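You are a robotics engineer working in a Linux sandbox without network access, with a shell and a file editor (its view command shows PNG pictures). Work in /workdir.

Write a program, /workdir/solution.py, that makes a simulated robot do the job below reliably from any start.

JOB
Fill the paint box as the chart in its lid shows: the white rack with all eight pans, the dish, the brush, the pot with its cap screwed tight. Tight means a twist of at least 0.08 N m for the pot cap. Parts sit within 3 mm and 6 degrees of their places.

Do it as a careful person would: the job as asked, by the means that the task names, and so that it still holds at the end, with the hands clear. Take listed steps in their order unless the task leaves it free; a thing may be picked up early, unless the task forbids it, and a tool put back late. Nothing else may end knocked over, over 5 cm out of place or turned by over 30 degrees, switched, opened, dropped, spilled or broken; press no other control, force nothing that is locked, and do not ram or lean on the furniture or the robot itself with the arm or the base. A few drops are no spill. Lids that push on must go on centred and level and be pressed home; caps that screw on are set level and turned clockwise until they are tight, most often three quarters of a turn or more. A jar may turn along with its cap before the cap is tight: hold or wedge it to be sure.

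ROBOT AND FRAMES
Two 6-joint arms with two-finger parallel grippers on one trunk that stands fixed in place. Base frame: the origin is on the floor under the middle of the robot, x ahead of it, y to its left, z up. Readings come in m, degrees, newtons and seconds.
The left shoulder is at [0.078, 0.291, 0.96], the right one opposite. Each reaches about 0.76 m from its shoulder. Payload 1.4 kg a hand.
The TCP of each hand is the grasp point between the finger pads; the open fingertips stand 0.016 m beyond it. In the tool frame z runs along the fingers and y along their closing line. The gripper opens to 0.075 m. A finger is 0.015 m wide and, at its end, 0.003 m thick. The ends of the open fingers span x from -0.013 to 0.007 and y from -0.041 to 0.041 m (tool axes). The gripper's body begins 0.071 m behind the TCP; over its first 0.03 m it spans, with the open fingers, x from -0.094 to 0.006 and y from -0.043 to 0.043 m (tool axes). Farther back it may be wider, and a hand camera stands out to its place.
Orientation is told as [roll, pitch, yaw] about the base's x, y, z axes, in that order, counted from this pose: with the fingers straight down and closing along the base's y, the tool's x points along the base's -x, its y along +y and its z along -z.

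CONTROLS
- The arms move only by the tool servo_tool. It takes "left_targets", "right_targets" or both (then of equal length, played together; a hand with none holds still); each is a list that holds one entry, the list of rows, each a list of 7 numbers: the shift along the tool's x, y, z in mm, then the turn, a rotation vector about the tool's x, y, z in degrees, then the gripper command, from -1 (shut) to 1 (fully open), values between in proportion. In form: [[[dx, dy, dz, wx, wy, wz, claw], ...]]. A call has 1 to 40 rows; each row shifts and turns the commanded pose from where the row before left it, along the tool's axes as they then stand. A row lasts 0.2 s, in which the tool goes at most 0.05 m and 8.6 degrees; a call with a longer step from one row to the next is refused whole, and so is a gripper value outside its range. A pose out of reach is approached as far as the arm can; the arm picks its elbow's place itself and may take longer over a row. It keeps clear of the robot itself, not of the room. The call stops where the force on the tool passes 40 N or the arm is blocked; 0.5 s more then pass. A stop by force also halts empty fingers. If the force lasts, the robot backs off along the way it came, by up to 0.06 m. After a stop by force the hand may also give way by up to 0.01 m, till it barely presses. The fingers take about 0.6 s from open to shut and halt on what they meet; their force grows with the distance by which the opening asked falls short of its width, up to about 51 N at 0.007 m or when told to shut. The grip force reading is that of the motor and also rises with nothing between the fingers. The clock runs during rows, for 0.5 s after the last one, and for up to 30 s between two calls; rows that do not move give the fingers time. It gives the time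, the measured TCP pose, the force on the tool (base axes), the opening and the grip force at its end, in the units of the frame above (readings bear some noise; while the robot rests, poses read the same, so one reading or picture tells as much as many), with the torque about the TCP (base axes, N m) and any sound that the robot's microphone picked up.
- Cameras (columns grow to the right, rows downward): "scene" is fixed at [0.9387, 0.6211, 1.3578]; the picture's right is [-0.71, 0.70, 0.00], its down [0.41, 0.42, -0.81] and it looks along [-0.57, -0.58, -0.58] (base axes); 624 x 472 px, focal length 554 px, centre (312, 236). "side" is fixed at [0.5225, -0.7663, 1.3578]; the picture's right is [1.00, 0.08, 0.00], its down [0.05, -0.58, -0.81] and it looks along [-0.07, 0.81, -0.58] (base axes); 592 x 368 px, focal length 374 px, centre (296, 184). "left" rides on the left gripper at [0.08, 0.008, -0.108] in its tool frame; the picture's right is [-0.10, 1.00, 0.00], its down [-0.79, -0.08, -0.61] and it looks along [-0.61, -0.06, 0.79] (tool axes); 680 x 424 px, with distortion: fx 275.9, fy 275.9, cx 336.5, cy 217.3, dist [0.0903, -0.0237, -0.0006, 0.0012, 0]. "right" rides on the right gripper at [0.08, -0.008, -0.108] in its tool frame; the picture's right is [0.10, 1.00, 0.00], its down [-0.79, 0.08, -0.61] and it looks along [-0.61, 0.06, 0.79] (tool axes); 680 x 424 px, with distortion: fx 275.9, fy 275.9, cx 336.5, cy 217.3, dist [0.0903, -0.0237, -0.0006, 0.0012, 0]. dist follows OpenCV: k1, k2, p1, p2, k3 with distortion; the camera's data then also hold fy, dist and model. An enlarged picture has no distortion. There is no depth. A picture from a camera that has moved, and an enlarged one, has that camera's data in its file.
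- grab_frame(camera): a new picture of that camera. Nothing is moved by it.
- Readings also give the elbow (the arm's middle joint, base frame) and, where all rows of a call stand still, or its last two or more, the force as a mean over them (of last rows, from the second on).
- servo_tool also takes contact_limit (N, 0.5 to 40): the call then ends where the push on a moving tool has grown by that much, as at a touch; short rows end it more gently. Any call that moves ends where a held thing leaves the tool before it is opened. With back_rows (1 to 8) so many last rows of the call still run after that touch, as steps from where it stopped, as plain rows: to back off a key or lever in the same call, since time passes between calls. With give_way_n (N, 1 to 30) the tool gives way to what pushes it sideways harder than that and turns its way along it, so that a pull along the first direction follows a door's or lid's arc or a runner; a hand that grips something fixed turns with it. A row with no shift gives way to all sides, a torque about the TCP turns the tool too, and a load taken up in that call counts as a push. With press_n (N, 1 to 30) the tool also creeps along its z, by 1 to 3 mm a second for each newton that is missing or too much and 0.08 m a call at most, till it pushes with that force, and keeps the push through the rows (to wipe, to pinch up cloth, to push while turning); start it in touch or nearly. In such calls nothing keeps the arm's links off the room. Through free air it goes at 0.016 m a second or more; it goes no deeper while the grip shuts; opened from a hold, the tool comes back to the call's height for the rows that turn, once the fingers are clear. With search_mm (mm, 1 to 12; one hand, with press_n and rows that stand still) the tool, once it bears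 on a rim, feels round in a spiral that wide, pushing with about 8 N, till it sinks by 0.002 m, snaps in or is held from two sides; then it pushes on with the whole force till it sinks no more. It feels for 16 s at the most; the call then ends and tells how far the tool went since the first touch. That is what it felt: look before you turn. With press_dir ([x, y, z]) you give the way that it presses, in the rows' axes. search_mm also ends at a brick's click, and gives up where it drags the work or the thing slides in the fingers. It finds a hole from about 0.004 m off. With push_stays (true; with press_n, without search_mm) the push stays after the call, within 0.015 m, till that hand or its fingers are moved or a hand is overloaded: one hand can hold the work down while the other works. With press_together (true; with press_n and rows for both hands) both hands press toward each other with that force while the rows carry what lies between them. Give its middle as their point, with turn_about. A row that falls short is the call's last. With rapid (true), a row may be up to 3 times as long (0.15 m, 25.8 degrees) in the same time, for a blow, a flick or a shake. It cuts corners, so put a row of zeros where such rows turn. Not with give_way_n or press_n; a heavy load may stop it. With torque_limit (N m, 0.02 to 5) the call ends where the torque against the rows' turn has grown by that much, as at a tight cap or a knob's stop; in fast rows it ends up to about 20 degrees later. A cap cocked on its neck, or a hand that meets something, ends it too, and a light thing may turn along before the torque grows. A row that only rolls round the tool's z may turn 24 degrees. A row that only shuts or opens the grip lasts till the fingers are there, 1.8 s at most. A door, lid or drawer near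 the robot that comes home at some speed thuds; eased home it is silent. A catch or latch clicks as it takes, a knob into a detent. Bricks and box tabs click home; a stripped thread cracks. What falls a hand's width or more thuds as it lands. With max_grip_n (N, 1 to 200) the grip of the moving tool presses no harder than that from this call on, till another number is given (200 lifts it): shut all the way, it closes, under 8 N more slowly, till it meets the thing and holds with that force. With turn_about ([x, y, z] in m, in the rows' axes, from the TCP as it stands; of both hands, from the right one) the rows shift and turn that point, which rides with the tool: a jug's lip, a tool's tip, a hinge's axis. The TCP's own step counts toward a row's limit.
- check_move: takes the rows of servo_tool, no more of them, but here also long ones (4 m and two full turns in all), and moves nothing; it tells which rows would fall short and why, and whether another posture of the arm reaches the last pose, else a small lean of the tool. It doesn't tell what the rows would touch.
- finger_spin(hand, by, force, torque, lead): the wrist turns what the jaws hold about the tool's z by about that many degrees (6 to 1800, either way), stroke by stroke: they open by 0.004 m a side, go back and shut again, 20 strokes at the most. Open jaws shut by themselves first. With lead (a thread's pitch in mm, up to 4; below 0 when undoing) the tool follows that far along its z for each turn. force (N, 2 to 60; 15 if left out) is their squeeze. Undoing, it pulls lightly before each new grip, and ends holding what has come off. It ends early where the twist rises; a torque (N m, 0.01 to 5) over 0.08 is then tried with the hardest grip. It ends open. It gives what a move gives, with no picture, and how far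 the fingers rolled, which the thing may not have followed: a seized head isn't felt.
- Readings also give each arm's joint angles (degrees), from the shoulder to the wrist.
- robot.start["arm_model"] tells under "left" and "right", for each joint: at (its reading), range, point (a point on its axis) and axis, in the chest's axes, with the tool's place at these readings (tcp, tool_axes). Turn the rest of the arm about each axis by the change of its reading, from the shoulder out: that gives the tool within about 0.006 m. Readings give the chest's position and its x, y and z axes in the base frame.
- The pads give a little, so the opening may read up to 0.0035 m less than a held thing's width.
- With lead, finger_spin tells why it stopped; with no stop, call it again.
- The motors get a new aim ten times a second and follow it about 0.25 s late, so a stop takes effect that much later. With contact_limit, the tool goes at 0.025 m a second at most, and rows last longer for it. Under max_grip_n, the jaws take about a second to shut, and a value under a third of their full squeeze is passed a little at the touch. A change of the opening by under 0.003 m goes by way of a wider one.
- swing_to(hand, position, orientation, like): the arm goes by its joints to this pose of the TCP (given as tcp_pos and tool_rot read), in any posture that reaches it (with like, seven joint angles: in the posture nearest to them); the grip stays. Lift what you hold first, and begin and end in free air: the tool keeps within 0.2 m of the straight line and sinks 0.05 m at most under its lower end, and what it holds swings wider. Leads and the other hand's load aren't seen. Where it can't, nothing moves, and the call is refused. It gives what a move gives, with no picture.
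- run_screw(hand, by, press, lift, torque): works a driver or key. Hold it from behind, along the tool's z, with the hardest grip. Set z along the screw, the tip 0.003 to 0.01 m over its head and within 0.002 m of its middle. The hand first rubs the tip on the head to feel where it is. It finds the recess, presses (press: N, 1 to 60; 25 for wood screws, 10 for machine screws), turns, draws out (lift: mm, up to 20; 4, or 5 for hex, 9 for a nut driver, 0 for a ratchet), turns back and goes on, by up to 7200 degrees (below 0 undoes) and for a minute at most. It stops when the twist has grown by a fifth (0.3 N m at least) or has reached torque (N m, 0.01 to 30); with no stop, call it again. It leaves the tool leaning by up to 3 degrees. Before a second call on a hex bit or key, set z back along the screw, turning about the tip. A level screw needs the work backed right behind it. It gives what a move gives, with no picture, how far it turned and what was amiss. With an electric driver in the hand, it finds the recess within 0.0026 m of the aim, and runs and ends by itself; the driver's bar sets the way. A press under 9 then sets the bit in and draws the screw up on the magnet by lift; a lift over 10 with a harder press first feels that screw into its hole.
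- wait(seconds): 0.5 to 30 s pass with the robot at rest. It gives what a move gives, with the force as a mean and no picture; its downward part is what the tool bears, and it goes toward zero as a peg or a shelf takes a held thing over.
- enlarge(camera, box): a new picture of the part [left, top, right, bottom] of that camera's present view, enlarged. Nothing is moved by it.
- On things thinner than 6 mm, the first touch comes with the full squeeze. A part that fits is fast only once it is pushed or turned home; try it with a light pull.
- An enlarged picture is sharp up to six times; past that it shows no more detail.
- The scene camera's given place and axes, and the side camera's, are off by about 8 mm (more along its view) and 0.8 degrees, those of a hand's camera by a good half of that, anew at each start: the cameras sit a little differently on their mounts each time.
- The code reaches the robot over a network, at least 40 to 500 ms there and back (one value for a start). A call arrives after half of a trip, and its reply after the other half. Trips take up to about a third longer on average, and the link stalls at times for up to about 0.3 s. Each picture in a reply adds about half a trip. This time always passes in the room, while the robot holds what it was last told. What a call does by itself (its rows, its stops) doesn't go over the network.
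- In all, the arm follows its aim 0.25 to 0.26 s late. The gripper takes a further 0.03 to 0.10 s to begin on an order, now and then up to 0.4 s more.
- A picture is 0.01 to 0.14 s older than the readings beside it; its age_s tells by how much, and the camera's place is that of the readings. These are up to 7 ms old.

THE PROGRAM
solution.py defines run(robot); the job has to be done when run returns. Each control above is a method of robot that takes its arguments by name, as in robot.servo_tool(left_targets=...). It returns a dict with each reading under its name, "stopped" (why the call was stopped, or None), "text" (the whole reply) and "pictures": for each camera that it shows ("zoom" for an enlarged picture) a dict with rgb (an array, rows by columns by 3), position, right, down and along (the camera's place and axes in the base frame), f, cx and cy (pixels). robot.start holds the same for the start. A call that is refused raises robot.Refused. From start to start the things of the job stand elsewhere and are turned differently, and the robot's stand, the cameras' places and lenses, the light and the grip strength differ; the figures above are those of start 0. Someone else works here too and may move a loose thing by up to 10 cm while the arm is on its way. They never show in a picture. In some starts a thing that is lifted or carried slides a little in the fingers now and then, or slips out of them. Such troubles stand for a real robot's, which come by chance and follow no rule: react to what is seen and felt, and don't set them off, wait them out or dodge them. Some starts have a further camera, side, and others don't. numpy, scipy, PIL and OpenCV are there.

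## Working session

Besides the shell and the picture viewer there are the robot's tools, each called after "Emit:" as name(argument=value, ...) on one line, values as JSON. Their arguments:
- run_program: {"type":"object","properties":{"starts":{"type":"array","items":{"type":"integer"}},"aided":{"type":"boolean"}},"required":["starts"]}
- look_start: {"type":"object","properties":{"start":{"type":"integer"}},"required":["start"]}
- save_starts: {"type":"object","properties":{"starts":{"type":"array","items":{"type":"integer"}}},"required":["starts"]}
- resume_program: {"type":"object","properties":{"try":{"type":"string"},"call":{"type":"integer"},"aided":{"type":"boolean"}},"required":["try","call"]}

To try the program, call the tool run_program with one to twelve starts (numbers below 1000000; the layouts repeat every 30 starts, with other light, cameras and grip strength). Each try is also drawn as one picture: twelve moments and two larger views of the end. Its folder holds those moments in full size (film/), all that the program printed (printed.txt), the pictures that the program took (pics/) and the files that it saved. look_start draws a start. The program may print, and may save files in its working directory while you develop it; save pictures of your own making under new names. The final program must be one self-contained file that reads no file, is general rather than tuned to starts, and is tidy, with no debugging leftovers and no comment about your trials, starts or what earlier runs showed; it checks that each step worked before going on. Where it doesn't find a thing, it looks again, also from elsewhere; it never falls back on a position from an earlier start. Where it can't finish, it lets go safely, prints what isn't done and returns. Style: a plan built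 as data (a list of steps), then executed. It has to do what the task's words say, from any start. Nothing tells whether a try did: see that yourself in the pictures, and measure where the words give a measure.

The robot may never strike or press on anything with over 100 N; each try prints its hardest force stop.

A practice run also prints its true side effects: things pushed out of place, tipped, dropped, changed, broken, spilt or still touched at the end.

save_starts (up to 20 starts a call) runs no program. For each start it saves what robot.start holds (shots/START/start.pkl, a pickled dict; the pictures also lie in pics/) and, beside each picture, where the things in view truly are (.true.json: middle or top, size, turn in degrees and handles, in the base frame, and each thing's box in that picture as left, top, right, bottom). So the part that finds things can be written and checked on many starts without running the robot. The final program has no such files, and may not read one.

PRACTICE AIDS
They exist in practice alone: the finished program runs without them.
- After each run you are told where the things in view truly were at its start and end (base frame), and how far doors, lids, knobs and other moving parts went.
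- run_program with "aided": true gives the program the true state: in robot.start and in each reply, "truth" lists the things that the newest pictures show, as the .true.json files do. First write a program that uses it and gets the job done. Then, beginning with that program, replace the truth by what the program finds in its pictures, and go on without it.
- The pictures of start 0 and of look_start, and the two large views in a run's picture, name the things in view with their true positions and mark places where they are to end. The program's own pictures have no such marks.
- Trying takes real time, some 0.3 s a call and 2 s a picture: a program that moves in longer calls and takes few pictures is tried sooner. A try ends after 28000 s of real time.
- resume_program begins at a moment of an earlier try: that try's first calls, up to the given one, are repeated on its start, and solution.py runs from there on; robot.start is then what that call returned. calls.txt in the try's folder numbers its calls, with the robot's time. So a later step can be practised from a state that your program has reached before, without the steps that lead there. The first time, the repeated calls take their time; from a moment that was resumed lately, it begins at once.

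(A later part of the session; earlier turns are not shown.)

```bash
cd /workdir && cat src/g_world.py; cat src/d_parts.py
```

```text
# ---------------------------------------------------------------- keeping track of the parts

SHAPES = {"box": box_shape(), "rack": rack_shape(), "dish": dish_shape(), "stand": stand_shape(), "brush": brush_shape(),
          "pot": pot_shape(), **{paint: Shape(pan_solids(paint), 1.2) for paint in PAINTS}, "cap": cap_shape()}
LID = lid_shape()
OPEN_FINGERS = Shape([solid for side in (-1, 1) for solid in placed(shift(y=side * FULL_WIDTH / 2), finger_solids(side)[:3])], 1.5)
UNKNOWN = spread(300, 0.3, 0.2, 60)
# How far a part may have gone unseen: on the table, off its seat, and between the pads.
MOVED, UNSEATED, SLID = spread(7, 0.1, 0.1, 8), spread(3, 3, 6, 6), np.diag(np.array([4, 1, 4, 2.5, 11, 2.5]) * UNITS) ** 2
TUMBLED = spread(5, 8, 12, 8)
GOOD_FIT = 0.33
Guess = namedtuple("Guess", "score pose doubt")


class Part(Frame):
    def __init__(self, kalman, name):
        super().__init__(kalman, np.eye(4), UNKNOWN)
        self.name, self.shape, self.look, self.handling = name, SHAPES[name], LOOKS[name], HANDLING.get(name)
        self.found, self.ever_found = False, False
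        self.skin, self.small = self.shape.skin(0.008), self.shape.radius < 0.035
        self.grasps, self.seat = grasps(self.handling) if self.handling else [], None
        if self.small or name == "dish":
            self.grasps += rakes(self.shape, len(self.handling.turns)) + tumbles(self.shape)

    @property
    def home(self):
        return self.parent if isinstance(self.parent, Part) else None

    @property
    def held(self):
        return self.parent is not None and self.home is None

    @property
    def known(self):
        return self.found and (self.home is None or self.home.known)

    def rides_on(self, frame):
        return self.parent is frame or self.home is not None and self.home.rides_on(frame)

    def correct(self, twist):
        if self.name == "cap":
            axis = self.local[:3, 2]
            twist = np.r_[twist[:3], twist[3:] - axis * (axis @ twist[3:])]
        super().correct(twist)

    def score(self, fit):
        """How well a fit speaks for this part; the box is known from less of it."""
        return fit.quality * fit.colours * min(1, fit.shown + (0.4 if self.name == "box" else 0.2))

    def lying(self, R):
        """The pose with given axes in which it touches the ground, with its middle over the origin."""
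        corners = np.array(list(itertools.product(*zip(self.shape.low * [1, 1, 0], self.shape.high))))
        return pose(R, (*-R[:2] @ self.shape.middle, -(corners @ R[2]).min()))

    def rest(self):
        """Takes the part to lie on the table below where it is, on the face that is turned down most."""
        self.reset(on_table(*apply(self.pose, self.shape.middle)[:2], 0) @ self.lying(levelled(self.pose[:3, :3])), spread(2, 0.3, 0.2, 3))

    def corners(self, margin=0.0):
        low, high = self.shape.low - margin, self.shape.high + margin
        return apply(self.pose, np.array(list(itertools.product(*zip(low, high)))))

    def items(self, T=None):
        """Its shapes, where it is or in another pose."""
        return [(shape, self.pose if T is None else T) for shape in [self.shape] + [LID] * (self.name == "box")]

    def outline(self, T):
        """Points with margins that take up its room on the table in a pose."""
        points = np.vstack([apply(T, self.skin)] + [apply(T, shape.points[::3]) for shape, _ in self.items()[1:]])
        points[:, 2] = np.maximum(points[:, 2], TABLE + 0.012)
        return np.pad(points, ((0, 0), (0, 1)), constant_values=0.01)


class TableMap:
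    """Where the table is, and where something lies on it that is no known part.

    One view that shows something on a cell makes it suspect; it takes two to make it taken.
    """

    UNSEEN, SUSPECT, TAKEN = 0.15, 0.42, 0.5

    def __init__(self):
        self.covered = np.full(TABLE_CELLS.shape[:2], self.UNSEEN)
        self.known, self.near_known = np.zeros((2, *self.covered.shape), np.uint8)
        self.resting_places = np.zeros((0, 2), np.int32)

    def note(self, view, items):
        """Takes in a view. The table is sure to be there only between things that have been seen lying on it."""
        free = cv2.erode(view.beside(items), np.ones((11, 11)))
        strange = view.from_above(~wooden(cv2.GaussianBlur(view.rgb, (0, 0), 0.8)) * free) > 0.6
        strange = cv2.blur(strange.astype(np.float32), (9, 9)) > 0.06
        self.covered += 0.35 * (strange - self.covered) * (view.from_above(free) > 0.9)

    def bears(self, part):
        """Takes in that a part lies on the table, which explains whatever has been seen there."""
        footprint = np.c_[self.cells(part.corners())][:, ::-1].astype(np.int32)
        self.resting_places = cv2.convexHull(np.vstack([self.resting_places, footprint]))[:, 0]
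        self.known = cv2.fillConvexPoly(self.known, self.resting_places, 1)
        self.near_known = cv2.dilate(self.known, np.ones((41, 41)))
        around = cv2.convexHull(np.c_[self.cells(part.corners(0.016))][:, ::-1].astype(np.int32))
        self.covered[cv2.fillConvexPoly(np.zeros_like(self.known), around, 1) > 0] = self.UNSEEN

    @staticmethod
    def cells(points):
        cells = ((points[:, :2] - TABLE_CELLS[0, 0, :2]) / CELL).round().astype(int)
        return tuple(np.clip(cells, 0, np.array(TABLE_CELLS.shape[:2]) - 1).T)

    def grazed_by(self, points):
        """Whether low points pass over clutter, or over ground that is not well known."""
        cells = self.cells(points[points[:, 2] < TABLE + 0.052])
        return (self.covered[cells] > self.SUSPECT).any() or not self.near_known[cells].all()

    def is_bare(self, points, sure):
        """Whether there is free table under the low ones of some points; surely, or as good as surely."""
        cells = self.cells(points[points[:, 2] < TABLE + 0.03])
        return (self.known if sure else self.near_known)[cells].all() and not (self.covered[cells] > self.TAKEN).any()


class World:
    """The arms, the cameras and the parts, and the ways to look at them."""

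    def __init__(self, robot):
        self.robot, self.kalman, self.table = robot, Filter(), TableMap()
        self.arms = {hand: Arm(robot, self.kalman, hand) for hand in SIDE}
        self.cameras = {name: self.arms[name].camera if name in SIDE else Frame(self.kalman, camera_pose(picture), spread(7, 7, 0.7, 0.7))
                        for name, picture in robot.start["pictures"].items()}
        self.exposures = {name: [] for name in self.cameras}
        self.parts = {name: Part(self.kalman, name) for name in SHAPES}
        self.swatches, self.ignored = np.zeros((len(WELLS), len(PAINTS))), []

    def riders(self, part):
        return [other for other in self.parts.values() if other.rides_on(part)]

    def other(self, arm):
        return next(other for other in self.arms.values() if other is not arm)

    def held_by(self, arm):
        return next((part for part in self.parts.values() if part.parent is arm.tool), None)

    def items(self, *without):
        return [item for part in self.parts.values() if part.known and part not in without for item in part.items()]

    def obstacles(self, *without):
        """The shapes to keep clear of; a lost part is taken to be where it was last."""
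        return [item for part in self.parts.values() if part.ever_found and part not in (*without, *self.ignored) for item in part.items()]

    @contextlib.contextmanager
    def ignoring(self, parts):
        self.ignored = [each for part in parts for each in (part, *self.riders(part))]
        try:
            yield
        finally:
            self.ignored = []

    def hands(self):
        return [item for arm in self.arms.values() for item in hand_items(arm.tool.pose, arm.width)]

    def view(self, name, points=None):
        """A new picture, enlarged on the points if there are any."""
        full = self.robot.start["pictures"][name]
        size, box = np.array(full["rgb"].shape[1::-1]), None
        if points is not None:
            local = apply(inverse(self.cameras[name].pose), points)
            pixels = full["f"] * local[:, :2] / np.maximum(local[:, 2:], 0.01) + [full["cx"], full["cy"]]
            low, high = np.clip(pixels.min(0) - 12, 0, size), np.clip(pixels.max(0) + 12, 0, size)
            half = size / 2 * max(((high - low) / size).max(), 0.3 if name in SIDE else 0.17)
            if half[0] < 0.4 * size[0]:
                middle = np.clip((low + high) / 2, half, size - half)
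                box = [int(round(v)) for v in (*(middle - half), *(middle + half))]
        reply = self.robot.enlarge(camera=name, box=box) if box else self.robot.grab_frame(camera=name)
        picture = reply["pictures"]["zoom" if box else name]
        if name in SIDE:
            self.arms[name].read(camera_pose(picture) @ inverse(self.arms[name].mount))
        return View(picture, name, self.cameras[name], self.exposures[name])

    def relation(self, view, frame):
        """How a frame's pose before the camera depends on the filter's errors, and its doubt."""
        view.T = view.camera.pose
        H = frame.slope(frame.pose[:3, 3]) - view.camera.slope(frame.pose[:3, 3])
        return H, H @ self.kalman.cov @ H.T + spread(0.2, 0.2, 0.15, 0.15)

    def accept(self, fit, H):
        if fit.quality > GOOD_FIT:
            self.kalman.update(H, fit.information, fit.pull, fit.floor)
        return fit.quality > GOOD_FIT

    def calibrate(self, arm):
        """Finds how the camera sits on the hand from the open fingers."""
        corners = np.array(list(itertools.product((-0.03, 0.015), (-0.052, 0.052), (-0.012, 0.028))))
        view = self.view(arm.hand, apply(arm.tool.pose, corners))
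        H, doubt = self.relation(view, arm.tool)
        return self.accept(measure(view, OPEN_FINGERS, arm.tool.pose, doubt, [(PALM, arm.tool.pose)]), H)

    def figure(self, part, T):
        """The shape that a part in a pose is fitted by, and the other things in the picture. Its pans help to fit the rack."""
        riders = self.riders(part)
        pans = [rider for rider in riders if part.name == "rack" and rider.seat is not None]
        carried = [(rider.shape, T @ inverse(part.pose) @ rider.pose) for rider in riders if rider.found and rider not in pans]
        return (rack_shape(tuple((pan.name, pan.seat[1, 3]) for pan in pans)) if pans else part.shape,
                self.items(part, *riders) + part.items(T)[1:] + carried + self.hands())

    def observe(self, view, part, slack=None):
        """Measures a part where it is expected, or within the slack if it fits clearly better there, the more so if tilted."""
        H, doubt = self.relation(view, part)
        shape, others = self.figure(part, part.pose)
        fit = measure(view, shape, part.pose, doubt, others)
        if slack is not None and fit.shown > 0.2 and fit.quality < 0.85:
            doubt = doubt + H[:, part.slot] @ slack @ H[:, part.slot].T
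            wide = measure(view, shape, part.pose, doubt, others)
            if wide.shown > 0.2 and deviations(jump := offset(wide.pose, part.pose), doubt) < 5 and (
                    wide.quality > max(fit.quality + 0.06 + 0.5 * np.hypot(*jump[3:5]), part.look.sure - 0.1)):
                part.loosen(slack)
                fit = wide
        if fit.pose is not None and part.held and part.small:
            ray = np.r_[fit.pose[:3, 3] - view.eye, 0, 0, 0]
            fit = fit._replace(floor=fit.floor + 0.1 ** 2 * np.outer(ray, ray))
        self.accept(fit, H)
        return fit

    def trial(self, view, part, T, slack):
        """Fits a part where it might be. Gives the score, the fit and the pose tried."""
        view.T, H = view.camera.pose, view.camera.slope(T[:3, 3])
        deviation = np.sqrt(np.diag(H @ self.kalman.cov @ H.T))
        shape, others = self.figure(part, T)
        fit = measure(view, shape, T, slack + spread(0, 0.5 + deviation[2] / MM, 0.3 + deviation[3:5].max() / DEG, 0), others)
        return part.score(fit), fit, T

    def detect(self, view, part, least=0.0, wary=False):
        """Looks for a part, with what is in it, anywhere on the table in a view; a doubtful find is enlarged.

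        Other things can resemble a part, so a wary look asks more of a find that is away from its last place.
        """
        def nearby(T):
            return part.ever_found and np.linalg.norm(T[:3, 3] - part.pose[:3, 3]) < 0.15

        view.T, riders = view.camera.pose, self.riders(part)
        slack = spread(0.1 * part.shape.radius / MM + 4, 0, 0, 6)
        places = spot(view, {each.look.colour for each in [part, *riders]}, part.look.patch, part.look.yaws * DEG,
                      self.items(part, *riders) + self.hands())
        places = [T @ variant for T in places for variant in (spins(2) if riders else part.look.variants)
                  if view.looks_down_on(T[:3, 3]) and (not part.found or nearby(T))]
        if not places:
            return
        score, fit, T = max((self.trial(view, part, T, slack) for T in places), key=lambda entry: entry[0])
        least = max(least, part.look.certain if wary and not nearby(T) else part.look.sure)
        if part.shape.radius < 0.13 and part.handling and not part.found and 0.6 * part.look.sure < score <= least:
            view = self.view(view.name, apply(T, 1.5 * part.skin))
            score, fit, T = self.trial(view, part, T, slack)
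        if score > least and (part.name == "box" or self.has_room(part, fit.pose)):
            part.reset(T, UNKNOWN)
            part.found, part.ever_found, part.seat = self.accept(fit, self.relation(view, part)[0]), True, None

    def rummage(self, view, part):
        """Guesses how a part lies near where it was last, on whichever face and on whatever."""
        view.T, last = view.camera.pose, apply(part.pose, part.shape.middle)
        shape, others = self.figure(part, part.pose)
        points, guesses = [last], []
        for colour in {part.look.colour, "white" if part.name in PAINTS else part.look.colour}:
            alike = [item for item in others if item[0] is LID or colour == "white" and item[0] is not SHAPES["box"]]
            for T in spot(view, [colour], part.look.patch, part.look.yaws * DEG, alike + self.hands()):
                point = T[:3, 3] + part.look.patch[2] * MM * UP
                if np.linalg.norm(point - last) < 0.13 and np.linalg.norm(np.array(points) - point, axis=1).min() > 0.007:
                    points.append(point)
        ways = [way for point in points for way in ways_of_lying(view, shape, point, part.look.faces, others)]
        for _, T in sorted(ways, key=lambda way: -way[0])[:14]:
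            score, fit, _ = self.trial(view, part, T, TUMBLED)
            if score > 0.6 * part.look.sure:
                ray = np.r_[fit.pose[:3, 3] - view.eye, 0, 0, 0]
                guesses.append(Guess(score + 0.1 * (fit.pose[2, 2] > 0.8), fit.pose, TUMBLED / 4 + 0.04 ** 2 * np.outer(ray, ray)))
        return sorted(guesses, key=lambda guess: -guess.score)[:6]

    def bear_out(self, view, part, guesses):
        """Takes the best guess from other views that fits this one as well, enlarged."""
        view = self.view(view.name, np.vstack([apply(guess.pose, 1.5 * part.skin) for guess in guesses]))
        trials = [(guess, *self.trial(view, part, guess.pose, guess.doubt)[:2]) for guess in guesses]
        trials = [(guess.score + score, guess, fit) for guess, score, fit in trials if score > part.look.sure and self.has_room(part, fit.pose)]
        if trials:
            _, guess, fit = max(trials, key=lambda entry: entry[0])
            part.reset(guess.pose, guess.doubt)
            part.found, part.seat = self.accept(fit, self.relation(view, part)[0]), None

    def has_room(self, part, T):
        """Whether a part in a pose keeps out of the table and the other parts, give or take a few millimetres."""
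        points = np.pad(apply(T, part.skin), ((0, 0), (0, 1)), constant_values=MM)
        sunk = [np.percentile(shape.distance(apply(inverse(place), points[:, :3])), 3) for shape, place in self.items(part, *self.riders(part))]
        return min(sunk, default=0) > -2 * MM and points[:, 2].min() > TABLE - 10 * MM

    def track(self, view, part):
        """Follows up a part that lies on the table. A long one can seem to fit where it no longer is."""
        part.loosen(spread(0.5, 0, 0, 0.5))
        view.T = view.camera.pose
        if not view.looks_down_on(part.pose[:3, 3]):
            return
        fit = self.observe(view, part, MOVED)
        if fit.quality > part.look.sure and part.handling:
            self.table.bears(part)
        if fit.quality < GOOD_FIT and fit.shown > (0.7 if part.small else 0.45):
            part.found = False
        elif not part.small and part.handling and fit.shown > 0.3 and fit.quality < 0.55:
            self.detect(view, part, part.score(fit) + 0.08)

    def note_chart(self, view):
        """Adds how much each swatch in the lid looks like each paint, against the paper under it."""
        view.T, box = view.camera.pose, self.parts["box"]
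        pixels = view.project(apply(box.pose, np.array([SWATCHES, CHART_PAPER])))
        shown = view.trace([(LID, box.pose), *self.hands()], pixels.reshape(-1, 2))[1].reshape(2, -1) == 0
        swatch, paper = view.sample(pixels, 1)
        paints = (np.array([COLOURS[paint] for paint in PAINTS]) - 1.7 * SHEEN) / COLOURS["white"]
        distance = np.linalg.norm((swatch / np.maximum(paper, 1))[:, None] - 1.1 * paints, axis=2)
        self.swatches += np.exp(-0.5 * (distance / 0.18) ** 2) * (shown & view.inside(pixels)).all(0)[:, None]

    def chart(self):
        """The paints in the order of the wells, or None while the chart has not been seen well."""
        wells, paints = linear_sum_assignment(self.swatches, maximize=True)
        return [PAINTS[k] for k in paints] if self.swatches[wells, paints].min() > 0.3 else None
# ---------------------------------------------------------------- the parts and how they can be held

# A grip: the headings that the hand may have on the part, the width between the pads, the height of the
# lowest fingertip corner, how far each finger stands off before it shuts, how far short of the middle it
# takes hold, how much less it is liked than a plain one, and how far to the left of the middle it lies.
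Grip = namedtuple("Grip", "headings width tips gap short cost aside", defaults=(0, 0, 0))
# How a part is looked for: its main colour, that colour's half-sizes and height, the headings and the variants
# to try, the score that tells it near its last place, the score that tells it anywhere, and the faces that it may fall on.
FACES = [np.eye(3), Ry(np.pi / 2), Ry(np.pi), Rx(np.pi / 2)]
Look = namedtuple("Look", "colour patch yaws variants sure certain faces", defaults=(FACES[:1],))
# How a part is handled: the turns that leave it the same, its grips, and the squeeze and weight in newtons.
Handling = namedtuple("Handling", "turns grips squeeze weight", defaults=(0.0,))


def spins(count):
    return [pose(Rz(2 * np.pi * k / count)) for k in range(count)]


LOOKS = {
    "box": Look("lining", (60, 118, 9), np.arange(-40, 41, 8), spins(1), 0.48, 0.48),
    "rack": Look("white", (18, 111, 8), np.arange(-90, 90, 6), spins(1), 0.48, 0.56, FACES[:2]),
    "dish": Look("white", (18, 60, 12), np.arange(-90, 90, 9), spins(1), 0.58, 0.66, FACES[:3]),
    "stand": Look("handle", (50, 50, 6), np.zeros(1), spins(1), 0.4, 0.4),
    "brush": Look("handle", (5, 60, 8), np.arange(-90, 90, 5), [T @ shift(y=-0.02) for T in spins(2)], 0.5, 0.7),
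    "pot": Look("teal", (20, 20, 20), np.arange(-45, 45, 10), spins(1) + [pose(Rz(np.pi / 4))], 0.55, 0.6, FACES[:3]),
    "cap": Look("white", (16, 16, 12), np.zeros(1), spins(1), 0.62, 0.68),
    **{paint: Look(paint, (14, 9, 15), np.arange(-90, 90, 12), spins(1), 0.62, 0.74, FACES) for paint in PAINTS}}
ROLLS = [shift(z=0.006) @ pose(Ry(a * DEG)) @ shift(z=-0.006) for a in (0, -12, 12, -24, 24)]
HANDLING = {
    "box": Handling(spins(1), [Grip((0,), 6.7, 11.5, 5, 8, 0, -121.6), Grip((0,), 6.7, 11.5, 4, -10, 1, 121.6)], 45),
    "rack": Handling(spins(1), [Grip((0, 180), 10.6, 20.5, 5), Grip((90, -90), 23.3, 15, 5)], 40, 1.1),
    "dish": Handling(spins(2), [Grip((0,), 46, 8, 4.5), Grip((90,), 36, 7.5, 6), Grip((90,), 36, 10, 6, 50, 3)], 25, 0.3),
    "brush": Handling(ROLLS, [Grip((90, -90), 11.5, 2, 7)], 25),
    "pot": Handling(spins(4), [Grip((0,), 40, 10.5, 7), Grip((0,), 40, 14, 5, 15, 3), Grip((0,), 40, 15.5, 4, 16, 8),
                               Grip(range(0, 90, 15), 29, 21.5, 5, 0, 2)], 25, 0.2),
    "cap": Handling(spins(24), [Grip((0,), 37, 4.5, 7), Grip((0,), 37, 6.5, 4, 2, 4)], 25),
    **{paint: Handling(spins(2), [Grip((0,), 19, 7.5, 6), Grip((90,), 30, 7.5, 6), Grip((0,), 19, 9, 4, 9, 4)], 25) for paint in PAINTS}}
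RAKE = Grip((), 0, 0, 0)
LEANS = np.array([0, 8, 16, 24, 30, 36, 42, 46, 50, 54, -10, -20, -30, -38]) * DEG
PAD = np.array([-0.001, 0, 0.0115])
TIP_CORNERS = np.array([[-0.0057, 0, 0.016], [0.0065, 0, 0.016]])


def grasps(handling):
    """Each way to hold a part: the grip, and the tool's pose in the part's frame."""
    found = []
    for grip in handling.grips:
        for heading, lean in itertools.product(np.array(grip.headings) * DEG, LEANS):
            R = tool_axes(heading, lean)
            place = -R @ PAD + Rz(heading) @ [-grip.short, grip.aside, 0] * MM
            found.append((grip, pose(R, (*place[:2], grip.tips * MM - (TIP_CORNERS @ R[2]).min()))))
    return found


def rakes(shape, symmetry):
    """Each way to lay the shut fingertips over a part's far edge. On its side, the hand can lean and reach farther."""
    found = []
    for heading in np.arange(0, 360 / symmetry, 15) * DEG:
        line = shape.points[np.abs(shape.points @ Rz(heading)[:, 1]) < 1.5 * MM]
        edge = line[(line @ Rz(heading) @ [0.35, 0, 1]).argmax()]
        for lean, side in itertools.product(np.array([50, 56, 62, 68]) * DEG, (-1, 1)):
            found.append((RAKE, pose(tool_axes(heading, lean) @ Rz(side * np.pi / 2), edge) @ shift(0.002, side * 0.004, -0.009)))
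    return found


def tumbles(shape):
    """Each way to pinch a part at its middle, from whatever side, so as to turn it over."""
    length, width, _ = (shape.high - shape.low) / MM
    return [(Grip((), across, 0, 5), pose(tool_axes(heading, lean), shape.middle) @ shift(*-PAD) @ shift(z=-0.003))
            for heading, across in ((0, width), (np.pi / 2, length)) if across < 50 for lean in np.arange(0, 360, 10) * DEG]


def with_margin(points):
    """Adds to each point of the hand the distance that it should keep from things."""
    return np.c_[points, np.minimum(0.8 * MM + 0.05 * np.linalg.norm(points - [0, 0, 0.016], axis=1), 8 * MM)]


def balls(middles, radius):
    ways = np.array([way for way in itertools.product((-1, 0, 1), repeat=3) if any(way)])
    points = np.array(middles)[:, None] + radius * ways / np.linalg.norm(ways, axis=1)[:, None]
    return np.pad(points.reshape(-1, 3), ((0, 0), (0, 1)), constant_values=10 * MM)


FINGER_SKIN = {side: with_margin(np.vstack([shape.skin(0.009), shape.points[shape.points[:, 2] > -0.005][::2]]))
               for side, shape in FINGERS.items()}
BODY_SKIN = with_margin(np.vstack([PALM.skin(0.014), CAMERA.skin(0.014)]))
LINK_SKIN = {2: balls([(0.245 * t, 0, 0.06) for t in (0.4, 0.6, 0.8, 1)], 0.037),
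             3: balls([(0.074, 0, z) for z in (0, 0.03, 0.06)] + [(0.035, 0, 0.06)], 0.032)}


def body_points(hand, q, width):
    """Points on the arm and the hand, with their margins."""
    frames = links(hand, q)
    skin = np.vstack([FINGER_SKIN[side] + [0, side * width / 2, 0, 0] for side in (-1, 1)] + [BODY_SKIN])
    groups = [(frames[-1], skin)] + [(frames[link], points) for link, points in LINK_SKIN.items()]
    return np.vstack([np.c_[apply(T, points[:, :3]), points[:, 3]] for T, points in groups])


def clearance(points, obstacles, table=True):
    """How many times its margin the tightest point keeps from the table and the obstacles; three is plenty."""
    margin = points[:, 3]
    least = min(3, ((points[:, 2] - TABLE) / margin).min()) if table else 3
    for shape, T in obstacles:
        local = apply(inverse(T), points[:, :3])
        near = np.maximum(shape.low - local, local - shape.high).max(1) < least * margin
        if near.any():
            least = min(least, (shape.distance(local[near]) / margin[near]).min())
    return least
```

```bash
cd /workdir && cat src/b_shapes.py src/c_vision.py
```

```text
# ---------------------------------------------------------------- shapes of the parts and the hand

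COLOURS = {
    "table": (170, 94, 30), "white": (236, 217, 177), "hollow": (195, 173, 137), "wood": (95, 62, 42),
    "lining": (188, 159, 114), "brass": (190, 130, 25), "teal": (48, 98, 80), "handle": (182, 62, 43),
    "steel": (180, 158, 125), "hair": (100, 58, 35), "beech": (205, 150, 90), "hand": (45, 38, 30),
    "yellow": (238, 194, 48), "orange": (241, 120, 47), "red": (203, 60, 44), "pink": (242, 151, 150),
    "purple": (120, 69, 120), "blue": (71, 100, 160), "green": (71, 134, 62), "black": (68, 57, 44)}
PAINTS = ("yellow", "orange", "red", "pink", "purple", "blue", "green", "black")


class Shape:
    """A union of convex solids, each given by its corners and material, with points along its edges."""

    def __init__(self, solids, step):
        planes, first, colours, points, tangents, skin = [], [], [], [], [], []
        for corners, material in solids:
            corners = np.asarray(corners, float) * MM
            hull = ConvexHull(corners)
            _, faces, face_of = np.unique(hull.equations.round(5) + 0.0, axis=0, return_index=True, return_inverse=True)
            face_of = face_of.ravel()
            first.append(len(planes))
            planes += list(hull.equations[faces])
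            colours += [COLOURS[material]] * len(faces)
            for i, k in np.argwhere(face_of[:, None] < face_of[hull.neighbors]):
                a, b = corners[np.delete(hull.simplices[i], k)]
                length = np.linalg.norm(b - a)
                if length > 0.4 * step * MM:
                    n = max(1, round(length / (step * MM)))
                    points.append(a + np.outer((np.arange(n) + 0.5) / n, b - a))
                    tangents.append(np.tile((b - a) / length, (n, 1)))
            skin += list(corners[hull.simplices])
        self.planes, self.first = np.array(planes, np.float32), np.array(first)
        self.solid_of = np.searchsorted(self.first, np.arange(len(planes)), side="right") - 1
        self.colours, self.triangles = np.array(colours, float), np.array(skin)
        self.low, self.high = self.triangles.min((0, 1)), self.triangles.max((0, 1))
        self.middle, self.radius = (self.low + self.high) / 2, np.linalg.norm(self.high - self.low) / 2
        points, tangents = np.vstack(points), np.vstack(tangents)
        across = np.cross(tangents, [0.31, 0.53, 0.79])
        across /= np.linalg.norm(across, axis=1)[:, None]
        around = [np.cos(a) * across + np.sin(a) * np.cross(tangents, across) for a in np.arange(8) * np.pi / 4]
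        exposed = np.any([self.distance(points + 0.1 * MM * way) > 0 for way in around], axis=0)
        self.points, self.tangents = points[exposed], tangents[exposed]
        self.faces = np.random.default_rng(0).uniform(self.low, self.high, (300, 3))

    def distance(self, points):
        heights = points.astype(np.float32) @ self.planes[:, :3].T + self.planes[:, 3]
        return np.maximum.reduceat(heights, self.first, axis=1).min(1)

    def cast(self, eye, rays):
        """How far each ray goes before it hits, and the face that it hits."""
        slope = rays.astype(np.float32) @ self.planes[:, :3].T
        with np.errstate(divide="ignore", invalid="ignore"):
            t = -(self.planes[:, :3] @ eye + self.planes[:, 3]).astype(np.float32) / slope
        entry = np.where(slope < 0, t, np.float32(0))
        near = np.maximum.reduceat(entry, self.first, axis=1)
        far = np.minimum.reduceat(np.where(slope < 0, np.float32(9), t), self.first, axis=1)
        near[(near > far) | (near <= 0)] = 9
        return near.min(1), np.where(self.solid_of == near.argmin(1)[:, None], entry, -1).argmax(1)

    def skin(self, gap):
        """Points all over the surface, about `gap` apart."""
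        weights = np.array([(i, j, 12 - i - j) for i in range(13) for j in range(13 - i)]) / 12
        points = (weights @ self.triangles).reshape(-1, 3)
        points = np.vstack([self.triangles.reshape(-1, 3), points[self.distance(points) > -0.1 * MM]])
        return points[np.unique(np.floor(points / gap), axis=0, return_index=True)[1]]


def block(xs, ys, zs, material):
    return [(list(itertools.product(xs, ys, zs)), material)]


def slab(hx, hy, z0, z1, material):
    return block((-hx, hx), (-hy, hy), (z0, z1), material)


def walls(x, y, hx, hy, z0, z1, thick, material, bevel=0.0, drop=0.0):
    """Four walls round an opening of half-sizes hx and hy, bevelled on the inside."""
    section = [(0, z0), (0, z1 - drop), (bevel, z1), (thick, z1), (thick, z0)]
    ring = [(1, 1), (-1, 1), (-1, -1), (1, -1)]
    return [([(x + sx * (hx + out), y + sy * (hy + out), z) for sx, sy in (ring[k - 1], ring[k])
              for out, z in section], material) for k in range(4)]


def lathe(profile, material, sides=16):
    angles = np.arange(sides) * 2 * np.pi / sides
    return [([(r * np.cos(a), r * np.sin(a), z) for r, z in profile for a in angles], material)]


def tube(inner, outer, z0, z1, material, sides=20):
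    angles = np.arange(sides + 1) * 2 * np.pi / sides
    return [([(r * np.cos(a), r * np.sin(a), z) for a in angles[k:k + 2] for r in (inner, outer)
              for z in (z0, z1)], material) for k in range(sides)]


def placed(T, solids):
    return [(apply(T, np.asarray(corners, float) * MM) / MM, material) for corners, material in solids]


# The box's x points from its front to its hinge; long things lie along their own y; z is 0 underneath.
LINING, WELL_FLOOR = 8.2, 3.8 * MM
WELLS = [side * (20.5 + 25.5 * k) for side, k in [(1, 3), (1, 2), (1, 1), (1, 0), (-1, 0), (-1, 1), (-1, 2), (-1, 3)]]
POCKETS = {"rack": (39.5, 0, 18.3, 111.4, 13.2), "dish": (-8, -30, 18.3, 60.5, 12.2),
           "pot": (-21, 85, 20.3, 20.3, 16.2), "brush": (-48, -30, 9.6, 81.4, 10.8)}
HINGE = pose(Ry(110 * DEG), (0.0695, 0, 0.018))
SWATCHES = apply(HINGE, np.array([(-107, y, 25.5) for y in WELLS]) * MM)
CHART_PAPER = apply(HINGE, np.array([(-83, y, 25.5) for y in WELLS]) * MM)
BRUSH_AXIS = pose(Rx(-np.pi / 2), (0, 0, 0.006))


def box_shape():
    solids = walls(0, 0, 61, 118.3, 0.8, 17.7, 6.7, "wood") + slab(61, 118.3, 0.8, LINING, "lining")
    for x, y, hx, hy, rim in POCKETS.values():
        solids += walls(x, y, hx, hy, LINING, rim, 3.1, "wood", 0.3, 1)
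    x = POCKETS["brush"][0]
    for y in (0, -60):
        for xs, zs in (((x - 9.4, x + 9.4), (LINING, 15.7)), ((x - 9.4, x - 6.9), (15.7, 26)), ((x + 6.9, x + 9.4), (15.7, 26))):
            solids += block(xs, (y - 3.9, y + 3.9), zs, "brass")
    return Shape(solids, 4)


def lid_shape():
    return Shape(placed(HINGE, walls(-69.5, 0, 61, 118.3, 0, 30, 6.7, "wood")
                        + block((-137.5, -1.5), (-125, 125), (26, 30), "wood")), 6)


@functools.cache
def rack_shape(pans=()):
    """The rack, with the pans that are given by their paint and well."""
    solids = slab(18.1, 109.4, 0.8, 3.4, "hollow") + slab(11.6, 5.3, 3.4, 26.5, "white")
    for y in WELLS:
        solids += walls(0, y, 15.2, 9.5, 3.4, 9.4, 2.9, "white", 0.8, 3.7)
    for paint, y in pans:
        solids += placed(shift(0, y, WELL_FLOOR), pan_solids(paint))
    return Shape(solids, 2.5)


def dish_shape():
    solids = slab(16.3, 58.2, 0.8, 2.3, "hollow")
    for y in (-40.1, 0, 40.1):
        solids += walls(0, y, 16.3, 18.1, 0.8, 15.8, 1.8, "white")
    return Shape(solids, 2.5)


def brush_shape():
    return Shape(placed(BRUSH_AXIS, lathe([(4, 78), (5.6, 65), (5.6, -38)], "handle")
                        + lathe([(5.5, -38), (4, -58)], "steel")
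                        + lathe([(4, -58), (4.3, -65), (0.3, -79)], "hair")), 2.5)


def pan_solids(paint):
    cake = [(sx * (14.1 - inset), sy * (8.7 - inset), z) for sx in (-1, 1) for sy in (-1, 1)
            for inset, z in ((0, 13.2), (0, 14.9), (0.7, 15.6))]
    return slab(15, 9.5, 0.4, 13.2, "white") + [(cake, paint)]


def pot_shape():
    return Shape(slab(19.9, 19.9, 0.8, 20.1, "teal") + tube(11.6, 14.5, 20.1, 27.8, "teal"), 2)


def cap_shape():
    return Shape(lathe([(18.6, 0.8), (18.6, 10.7), (18.4, 11.5)], "white", 32), 2)


def stand_shape():
    """A red foot with an upright rod, which is no part of the job and must not be knocked over."""
    return Shape(lathe([(55, 0.8), (55, 6)], "handle", 32) + slab(7, 7, 6, 40, "beech") + slab(3.5, 3.5, 40, 197, "beech"), 4)


def finger_solids(side):
    """In the tool's frame with the hand shut: sections of z, back x, front x, inner y and outer y."""
    sections = [(16, -5.7, 6.5, 0, 2.85), (-10.4, -27.7, 6.3, 0.5, 7.6), (-20, -37.6, 6.6, 1.5, 11.2),
                (-41.9, -55.4, 6.4, 2.3, 20.5), (-55, -96, 6.5, 2, 26), (-70, -96, 6.5, 2, 26)]
    return [([(x, side * y, z) for z, *sizes in sections[k:k + 2] for x in sizes[:2] for y in sizes[2:]], "hand")
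            for k in range(5)]


FINGERS = {side: Shape(finger_solids(side), 1.5) for side in (-1, 1)}
PALM = Shape(block((-94, 6.5), (-43, 43), (-87, -69), "hand") + block((-72, -16), (-28, 28), (-195, -87), "hand"), 8)
CAMERA = Shape(block((68, 104), (-24, 24), (-140, -103), "hand") + block((-16, 70), (-14, 14), (-135, -108), "hand"), 8)


def hand_items(T, width):
    return [(FINGERS[side], T @ shift(y=side * width / 2)) for side in (-1, 1)] + [(PALM, T)]


def whole_hand(T, width):
    return hand_items(T, width) + [(CAMERA, T)]
# ---------------------------------------------------------------- finding and measuring shapes in a picture

SHEEN = np.array([18, 16, 14])
CELL = 0.002
TABLE_CELLS = np.stack(np.meshgrid(np.arange(0.22, 0.86, CELL), np.arange(-0.66, 0.62, CELL), [TABLE], indexing="ij"), -1)[:, :, 0]
# A fit: the pose, how well edges and colours agree with it, the share in view, and what it tells the filter.
Fit = namedtuple("Fit", "pose quality colours shown information pull floor")
NO_FIT = Fit(None, 0.0, 0.0, 0.0, None, None, None)


def mismatch(rgb, colour):
    """The squared distance of colours from a material's, which shade may darken and sheen may lighten."""
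    colour = np.asarray(colour, np.float32)
    cov = 0.17 ** 2 * np.outer(colour, colour) + np.outer(SHEEN, SHEEN) + 55 * np.eye(3)
    return (((rgb - colour) @ np.linalg.cholesky(np.linalg.inv(cov)).astype(np.float32)) ** 2).sum(-1)


def likeness(rgb, colour):
    """The chance that colours are a material's, rather than the table's or something else's."""
    own, table = (np.exp(-0.5 * mismatch(rgb, c)) for c in (colour, COLOURS["table"]))
    return own / (own + table + 0.003)


def wooden(rgb):
    red, green, blue = np.moveaxis(rgb + 1.0, -1, 0)
    return (np.abs((green - 0.6 * blue) / red - 0.42) < 0.13) & (blue / red < 0.48) & (red > 0.3 * COLOURS["table"][0])


def camera_pose(picture):
    U, _, V = np.linalg.svd(np.c_[picture["right"], picture["down"], picture["along"]])
    return pose(U @ V, picture["position"])


class View:
    """A picture without distortion, brought to the brightness of COLOURS by the table in it, unless that lies in deep shade."""

    def __init__(self, picture, name, camera, exposures):
        rgb, self.f, self.name, self.camera, self.T = picture["rgb"], float(picture["f"]), name, camera, camera.pose
        self.centre, self.size = np.array([picture["cx"], picture["cy"]]) - 0.5, np.array(rgb.shape[1::-1])
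        if "dist" in picture:
            rgb = self.straighten(rgb, picture.get("fy", self.f), np.array(picture["dist"], float))
        red, green, blue = rgb[::4, ::4].reshape(-1, 3).T + 1.0
        table = (np.abs(green / red - 0.54) < 0.1) & (blue / red < 0.28)
        if not exposures or table.mean() > 0.15:
            exposures.append(np.median(red[table]) / COLOURS["table"][0] if table.any() else 1.0)
        exposure = max(exposures[-1], 0.7 * np.percentile(exposures, 80))
        self.rgb, self.blurred = rgb.astype(np.float32) / np.float32(exposure), {}

    def straighten(self, rgb, fy, distortion):
        lens = np.array([[self.f, 0, self.centre[0]], [0, fy, self.centre[1]], [0, 0, 1]])
        border = np.array([[[0, 0]], [[0, self.centre[1]]], [[self.centre[0], 0]]], float)
        rays = cv2.undistortPoints(border, lens, distortion)
        self.f = (np.linalg.norm(border - self.centre, axis=2) / np.linalg.norm(rays, axis=2)).max()
        ideal = np.array([[self.f, 0, self.centre[0]], [0, self.f, self.centre[1]], [0, 0, 1]])
        maps = cv2.initUndistortRectifyMap(lens, distortion, None, ideal, rgb.shape[1::-1], cv2.CV_32FC1)
        return cv2.remap(rgb, *maps, cv2.INTER_CUBIC, borderMode=cv2.BORDER_REPLICATE)

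    @property
    def eye(self):
        return self.T[:3, 3]

    def project(self, points):
        local = (points - self.eye) @ self.T[:3, :3]
        return self.f * local[..., :2] / np.maximum(local[..., 2:], 1e-3) + self.centre

    def rays(self, pixels):
        rays = np.c_[(pixels - self.centre) / self.f, np.ones(len(pixels))] @ self.T[:3, :3].T
        return rays / np.linalg.norm(rays, axis=1)[:, None]

    def inside(self, pixels):
        return ((pixels > 3) & (pixels < self.size - 4)).all(-1)

    def sample(self, pixels, blur=0.7):
        """The colours at a two-dimensional array of pixels."""
        blur = round(blur, 1)
        if blur not in self.blurred:
            self.blurred[blur] = cv2.GaussianBlur(self.rgb, (0, 0), blur)
        pixels = np.clip(pixels, -9, 4000).astype(np.float32)
        return cv2.remap(self.blurred[blur], pixels[..., 0], pixels[..., 1], cv2.INTER_LINEAR, borderMode=cv2.BORDER_REPLICATE)

    def looks_down_on(self, point):
        return self.eye[2] - point[2] > 0.36 * np.linalg.norm(self.eye - point)

    def shaded(self, colours, pixels):
        """The colours expected at some pixels, each as dark or light as the picture has those of its kind."""
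        shades = (self.sample(pixels[None])[0] * colours).sum(1) / (colours ** 2).sum(1)
        kinds = np.unique(colours.round(), axis=0, return_inverse=True)[1].ravel()
        for kind in range(kinds.max() + 1):
            shades[kinds == kind] = np.median(np.r_[shades[kinds == kind], 1, 1])
        return colours * np.clip(shades, 0.4, 1.25)[:, None]

    def beside(self, items):
        """A mask of the pixels that the items leave free."""
        mask = np.ones(self.size[::-1], np.float32)
        for shape, T in items:
            points = apply(T, shape.points)
            points = points[(points - self.eye) @ self.T[:3, 2] > 0.01]
            if len(points):
                cv2.fillConvexPoly(mask, cv2.convexHull(self.project(points).round().astype(np.int32)), 0)
        return mask

    def from_above(self, image, height=0.0):
        """An image laid out on the table's cells."""
        pixels = np.clip(self.project(TABLE_CELLS + height * UP), -9, 4000).astype(np.float32)
        return cv2.remap(image, pixels[..., 0], pixels[..., 1], cv2.INTER_LINEAR)

    def trace(self, items, pixels):
        """What each pixel should show: depth, which item, the surface's normal and its colour."""
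        rays, count = self.rays(pixels), len(pixels)
        depth, item = np.full(count, 8.0), np.full(count, -1)
        normal, colour = np.tile(UP, (count, 1)), np.tile(np.array(COLOURS["table"], float), (count, 1))
        for k, (shape, T) in enumerate(items):
            middle = apply(T, shape.middle) - self.eye
            near = np.flatnonzero(middle @ middle - (rays @ middle) ** 2 < shape.radius ** 2)
            if len(near):
                far, face = shape.cast(apply(inverse(T), self.eye), rays[near] @ T[:3, :3])
                hit = far < depth[near]
                near, face = near[hit], face[hit]
                depth[near], item[near] = far[hit], k
                normal[near], colour[near] = shape.planes[face, :3] @ T[:3, :3].T, shape.colours[face]
        light = np.clip(normal[:, 2:], 0, 1)
        return depth, item, normal, colour * (light + (1 - light) * np.array([0.66, 0.57, 0.52]))


class Outline:
    """The edges of a shape that a view should show, with the step in colour expected across each."""

    def __init__(self, view, shape, T, others, most, gap):
        self.view, items = view, [(shape, T), *others]
        points = apply(T, shape.points)
        pixels, distance = view.project(points), np.linalg.norm(points - view.eye, axis=1)
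        along = view.project(points + shape.tangents @ T[:3, :3].T * 1e-4) - pixels
        length = np.linalg.norm(along, axis=1)
        chosen = np.flatnonzero(view.inside(pixels) & (length * distance / view.f > 0.25e-4))
        chosen = np.random.default_rng(0).permutation(chosen)[:most]
        pixels, distance = pixels[chosen], distance[chosen]
        across = along[chosen, ::-1] * [-1, 1] / length[chosen, None]

        def both_sides(gap):
            return [a.reshape(2, len(pixels), *a.shape[1:])
                    for a in view.trace(items, np.vstack([pixels - gap * across, pixels + gap * across]))]

        depth, item, normal, colour = both_sides(0.15)
        slack = 4e-4 + distance / view.f
        seen = ((np.abs(depth - distance) < slack) & (item == 0)).any(0) & (depth.min(0) > distance - slack)
        seen &= (np.abs(colour[0] - colour[1]).max(1) > 25) | ((normal[0] * normal[1]).sum(1) < 0.8)
        chosen, pixels, across = chosen[seen], pixels[seen], across[seen]
        colours = both_sides(gap)[3]
        axis, power = self.contrast(*colours)
        strong = (power > 0.6) & (colours.max((0, 2)) > 80)
        self.points, self.across, self.colours = shape.points[chosen[strong]], across[strong], colours[:, strong]
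        self.axis, self.weight = axis[strong] / power[strong, None], np.clip(power[strong] / 6, 0.15, 1)

    @staticmethod
    def contrast(a, b):
        """The direction in colour that tells two sides apart best, and how well it does."""
        noise = 0.05 * (a[:, :, None] * a[:, None] + b[:, :, None] * b[:, None]) + 150 * np.eye(3)
        axis = np.linalg.solve(noise, (b - a)[:, :, None])[:, :, 0]
        return axis, (axis * (b - a)).sum(1)

    def allow_for_shade(self, T):
        pixels = self.view.project(apply(T, self.points)) + np.array([-2.5, 2.5])[:, None, None] * self.across
        axis, power = self.contrast(*self.view.shaded(np.vstack(self.colours), np.vstack(pixels)).reshape(2, -1, 3))
        self.axis = axis / np.maximum(power, 0.8)[:, None]

    def scores(self, poses, blur, most=170):
        """How well the edges show for each of many poses."""
        points = self.points[:most] @ poses[:, :3, :3].transpose(0, 2, 1) + poses[:, None, :3, 3]
        pixels, across = self.view.project(points), self.across[:most] * (1 + 1.2 * blur)
        step = self.view.sample(pixels + across, blur) - self.view.sample(pixels - across, blur)
        step = np.clip(np.einsum("pnc,nc->pn", step, self.axis[:most]), -0.15, 0.5) * self.view.inside(pixels)
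        return 2 * step @ self.weight[:most] / self.weight[:most].sum()

    def match(self, T, reach):
        """The nearest strong edge in the picture across each point, and its strength."""
        pixels, span = self.view.project(apply(T, self.points)), np.arange(-reach - 3, reach + 4)
        profile = (self.view.sample(pixels[:, None] + span[:, None] * self.across[:, None]) * self.axis[:, None]).sum(2)
        slope, span = 0.7 * (profile[:, 3:-1] - profile[:, 1:-3]) + 0.3 * (profile[:, 4:] - profile[:, :-4]), span[3:-3]
        before, at, after = slope[:, :-2], slope[:, 1:-1], slope[:, 2:]
        peak = (at >= before) & (at > after)
        best = (peak * (np.clip(at, 0, 0.5) + 0.1 * at) * np.exp(-0.5 * (span / (0.7 * reach)) ** 2)).argmax(1)
        before, at, after, peak = (a[np.arange(len(best)), best] for a in (before, at, after, peak))
        found = span[best] + np.clip(0.5 * (before - after) / np.minimum(before - 2 * at + after, -1e-6), -0.5, 0.5)
        return pixels + found[:, None] * self.across, np.clip(at / 0.3 - 0.2, 0, 1) * peak * self.view.inside(pixels)

    def misfit(self, T, found):
        return ((found - self.view.project(apply(T, self.points))) * self.across).sum(1)

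    def slopes(self, T, directions):
        """How far each point moves along its direction in the picture for a twist of the shape."""
        view, points = self.view, apply(T, self.points)
        local = (points - view.eye) @ view.T[:3, :3]
        way = np.c_[directions, -(directions * local[:, :2]).sum(1) / local[:, 2]] * view.f / local[:, 2:] @ view.T[:3, :3].T
        return np.c_[way, np.cross(points - T[:3, 3], way)]


def search(view, shape, T, doubt, others):
    """The pose within the doubt at which the edges show best, from a coarse grid to a fine one."""
    prior, root, limit = T, np.linalg.cholesky(doubt), np.inf
    while True:
        outline = Outline(view, shape, T, others, 900, 2.5)
        if len(outline.points) < 12:
            return T
        J = np.vstack([outline.slopes(T, a) for a in (outline.across, outline.across[:, ::-1] * [-1, 1])]) @ root
        power, modes = np.linalg.eigh(J.T @ J / len(outline.points))
        size = np.sqrt(np.maximum(power, 1e-9))
        span, step = np.minimum(3 * size, limit), 2.0
        while np.prod(2 * np.round(span / step) + 1) > 3000:
            step *= 1.1
        grid = np.stack(np.meshgrid(*[np.arange(-n, n + 1) for n in np.round(span / step)]), -1).reshape(-1, 6)
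        twists = (grid * step / size) @ (root @ modes).T
        poses = np.tile(T, (len(twists), 1, 1))
        poses[:, :3, :3] = Rotation.from_rotvec(twists[:, 3:]).as_matrix() @ T[:3, :3]
        poses[:, :3, 3] += twists[:, :3]
        surprise = (np.linalg.solve(root, (twists + offset(T, prior)).T) ** 2).sum(0)
        T = poses[(outline.scores(poses, max(0.7, 0.4 * step)) - 0.005 * surprise).argmax()]
        if step < 3.5:
            return T
        limit = min(1.2 * step, 0.6 * limit)


def surface_check(view, shape, T, others):
    """The share of a shape that is in view, and the share of its upward faces that have their colour."""
    pixels = view.project(apply(T, shape.faces))
    alone = view.trace([(shape, T)], pixels)[1] == 0
    _, item, normal, colour = view.trace([(shape, T), *others], pixels)
    shown = (item == 0) & view.inside(pixels)
    share, upward = shown.sum() / max(alone.sum(), 1), shown & (normal[:, 2] > 0.6)
    if upward.sum() < 5:
        return share, 1.0
    seen, colour = view.sample(pixels[None, upward])[0], colour[upward].round()
    return share, sum(likeness(seen[(colour == c).all(1)], c).sum() for c in np.unique(colour, axis=0)) / len(seen)


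def fit_floor(view, points, origin):
    """The doubt that no number of edge points takes away, as the shapes are not exact."""
    middle = points.mean(0)
    ray, size = middle - view.eye, np.linalg.norm(points.std(0))
    across = 0.08 * MM + 0.25 * np.linalg.norm(ray) / view.f
    floor = np.diag(np.repeat([across, across / size], 3) ** 2)
    floor[:3, :3] += np.outer(ray, ray) * (1.3 * across / size) ** 2
    return lever(origin - middle) @ floor @ lever(origin - middle).T


def measure(view, shape, prior, doubt, others):
    """Fits a shape that is expected at a pose, within a doubt, to the edges in a view."""
    T, expectation = search(view, shape, prior, doubt, others), np.linalg.inv(doubt)
    for reach in (6, 4, 3, 2):
        if reach in (6, 3):
            outline = Outline(view, shape, T, others, 2000, 1.5)
            if len(outline.points) < 12:
                return NO_FIT
        if reach < 4:
            outline.allow_for_shade(T)
        found, strength = outline.match(T, reach)
        for share in (0.6, 0.45, 0.3, 0.25):
            misfit, J = outline.misfit(T, found), outline.slopes(T, outline.across)
            weight = outline.weight * strength / (1 + (misfit / max(0.8, reach * share)) ** 2) ** 2
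            weight *= 2 * min(1, 40 / max(weight.sum(), 1e-9))
            information = J.T @ (J * weight[:, None])
            T = nudge(T, np.linalg.solve(information + expectation, J.T @ (weight * misfit) - expectation @ offset(T, prior)))
    edges = np.average(strength * np.exp(-0.5 * (outline.misfit(T, found) / 1.3) ** 2), weights=outline.weight)
    shown, colours = surface_check(view, shape, T, others)
    floor = fit_floor(view, apply(T, outline.points), T[:3, 3])
    return Fit(T, edges, min(1, 0.25 + colours), shown, information, (information + expectation) @ offset(T, prior), floor)


def spot(view, colours, patch, yaws, others):
    """The few places and headings where a patch of some colours shows best on the table, beside other things."""
    hx, hy, height = np.array(patch) * MM
    rgb = cv2.GaussianBlur(view.rgb, (0, 0), 0.7)
    mask = view.from_above(np.max([likeness(rgb, COLOURS[colour]) for colour in colours], axis=0) * view.beside(others), height)
    n = int(np.hypot(hx, hy) / CELL) + 6
    x, y = np.mgrid[-n:n + 1, -n:n + 1] * CELL
    responses = []
    for yaw in yaws:
        outside = np.maximum(np.abs(x * np.cos(yaw) + y * np.sin(yaw)) - hx, np.abs(y * np.cos(yaw) - x * np.sin(yaw)) - hy)
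        core, ring = outside <= 0, (outside > 0.004) & (outside < 0.01)
        responses.append(cv2.filter2D(mask, -1, (core / core.sum() - 0.8 * ring / ring.sum()).astype(np.float32),
                                      borderType=cv2.BORDER_CONSTANT))
    best, places = np.max(responses, axis=0), []
    while len(places) < 3 and best.max() > 0.15:
        i, j = np.unravel_index(best.argmax(), best.shape)
        places.append(on_table(*TABLE_CELLS[i, j, :2], yaws[np.argmax([r[i, j] for r in responses])]))
        best[np.linalg.norm(TABLE_CELLS - TABLE_CELLS[i, j], axis=2) < 0.025] = 0
    return places


def ways_of_lying(view, shape, point, faces, others):
    """The poses that fit best of those in which a shape lies on one of some faces near a point, at whatever height."""
    reach = 0.3 * shape.radius + 0.009
    grid = np.array([(x, y, 0) for x in np.linspace(-reach, reach, 13) for y in np.linspace(-reach, reach, 13)])
    pixels = view.project(point + grid)
    ground = np.percentile(np.maximum(view.eye[2] + view.trace(others, pixels)[0] * view.rays(pixels)[:, 2], TABLE), 75)
    blur, ray, ways = max(1, 0.09 * reach * view.f / np.linalg.norm(point - view.eye)), point - view.eye, []
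    for face, yaw in itertools.product(faces, np.arange(0, 2 * np.pi, min(15 * DEG, 0.008 / shape.radius))):
        height = min(ground, TABLE + 0.025) + np.abs(face[2]) @ (shape.high - shape.middle)
        T = pose(Rz(yaw) @ face, view.eye + ray * (height - view.eye[2]) / ray[2]) @ shift(*-shape.middle)
        outline = Outline(view, shape, T, [], 400, 2.5)
        if len(outline.points) > 12:
            poses = np.array([shift(*step) @ T for step in grid])
            scores = outline.scores(poses, blur)
            ways.append((scores.max(), poses[scores.argmax()]))
    return sorted(ways, key=lambda way: -way[0])[:8]
```

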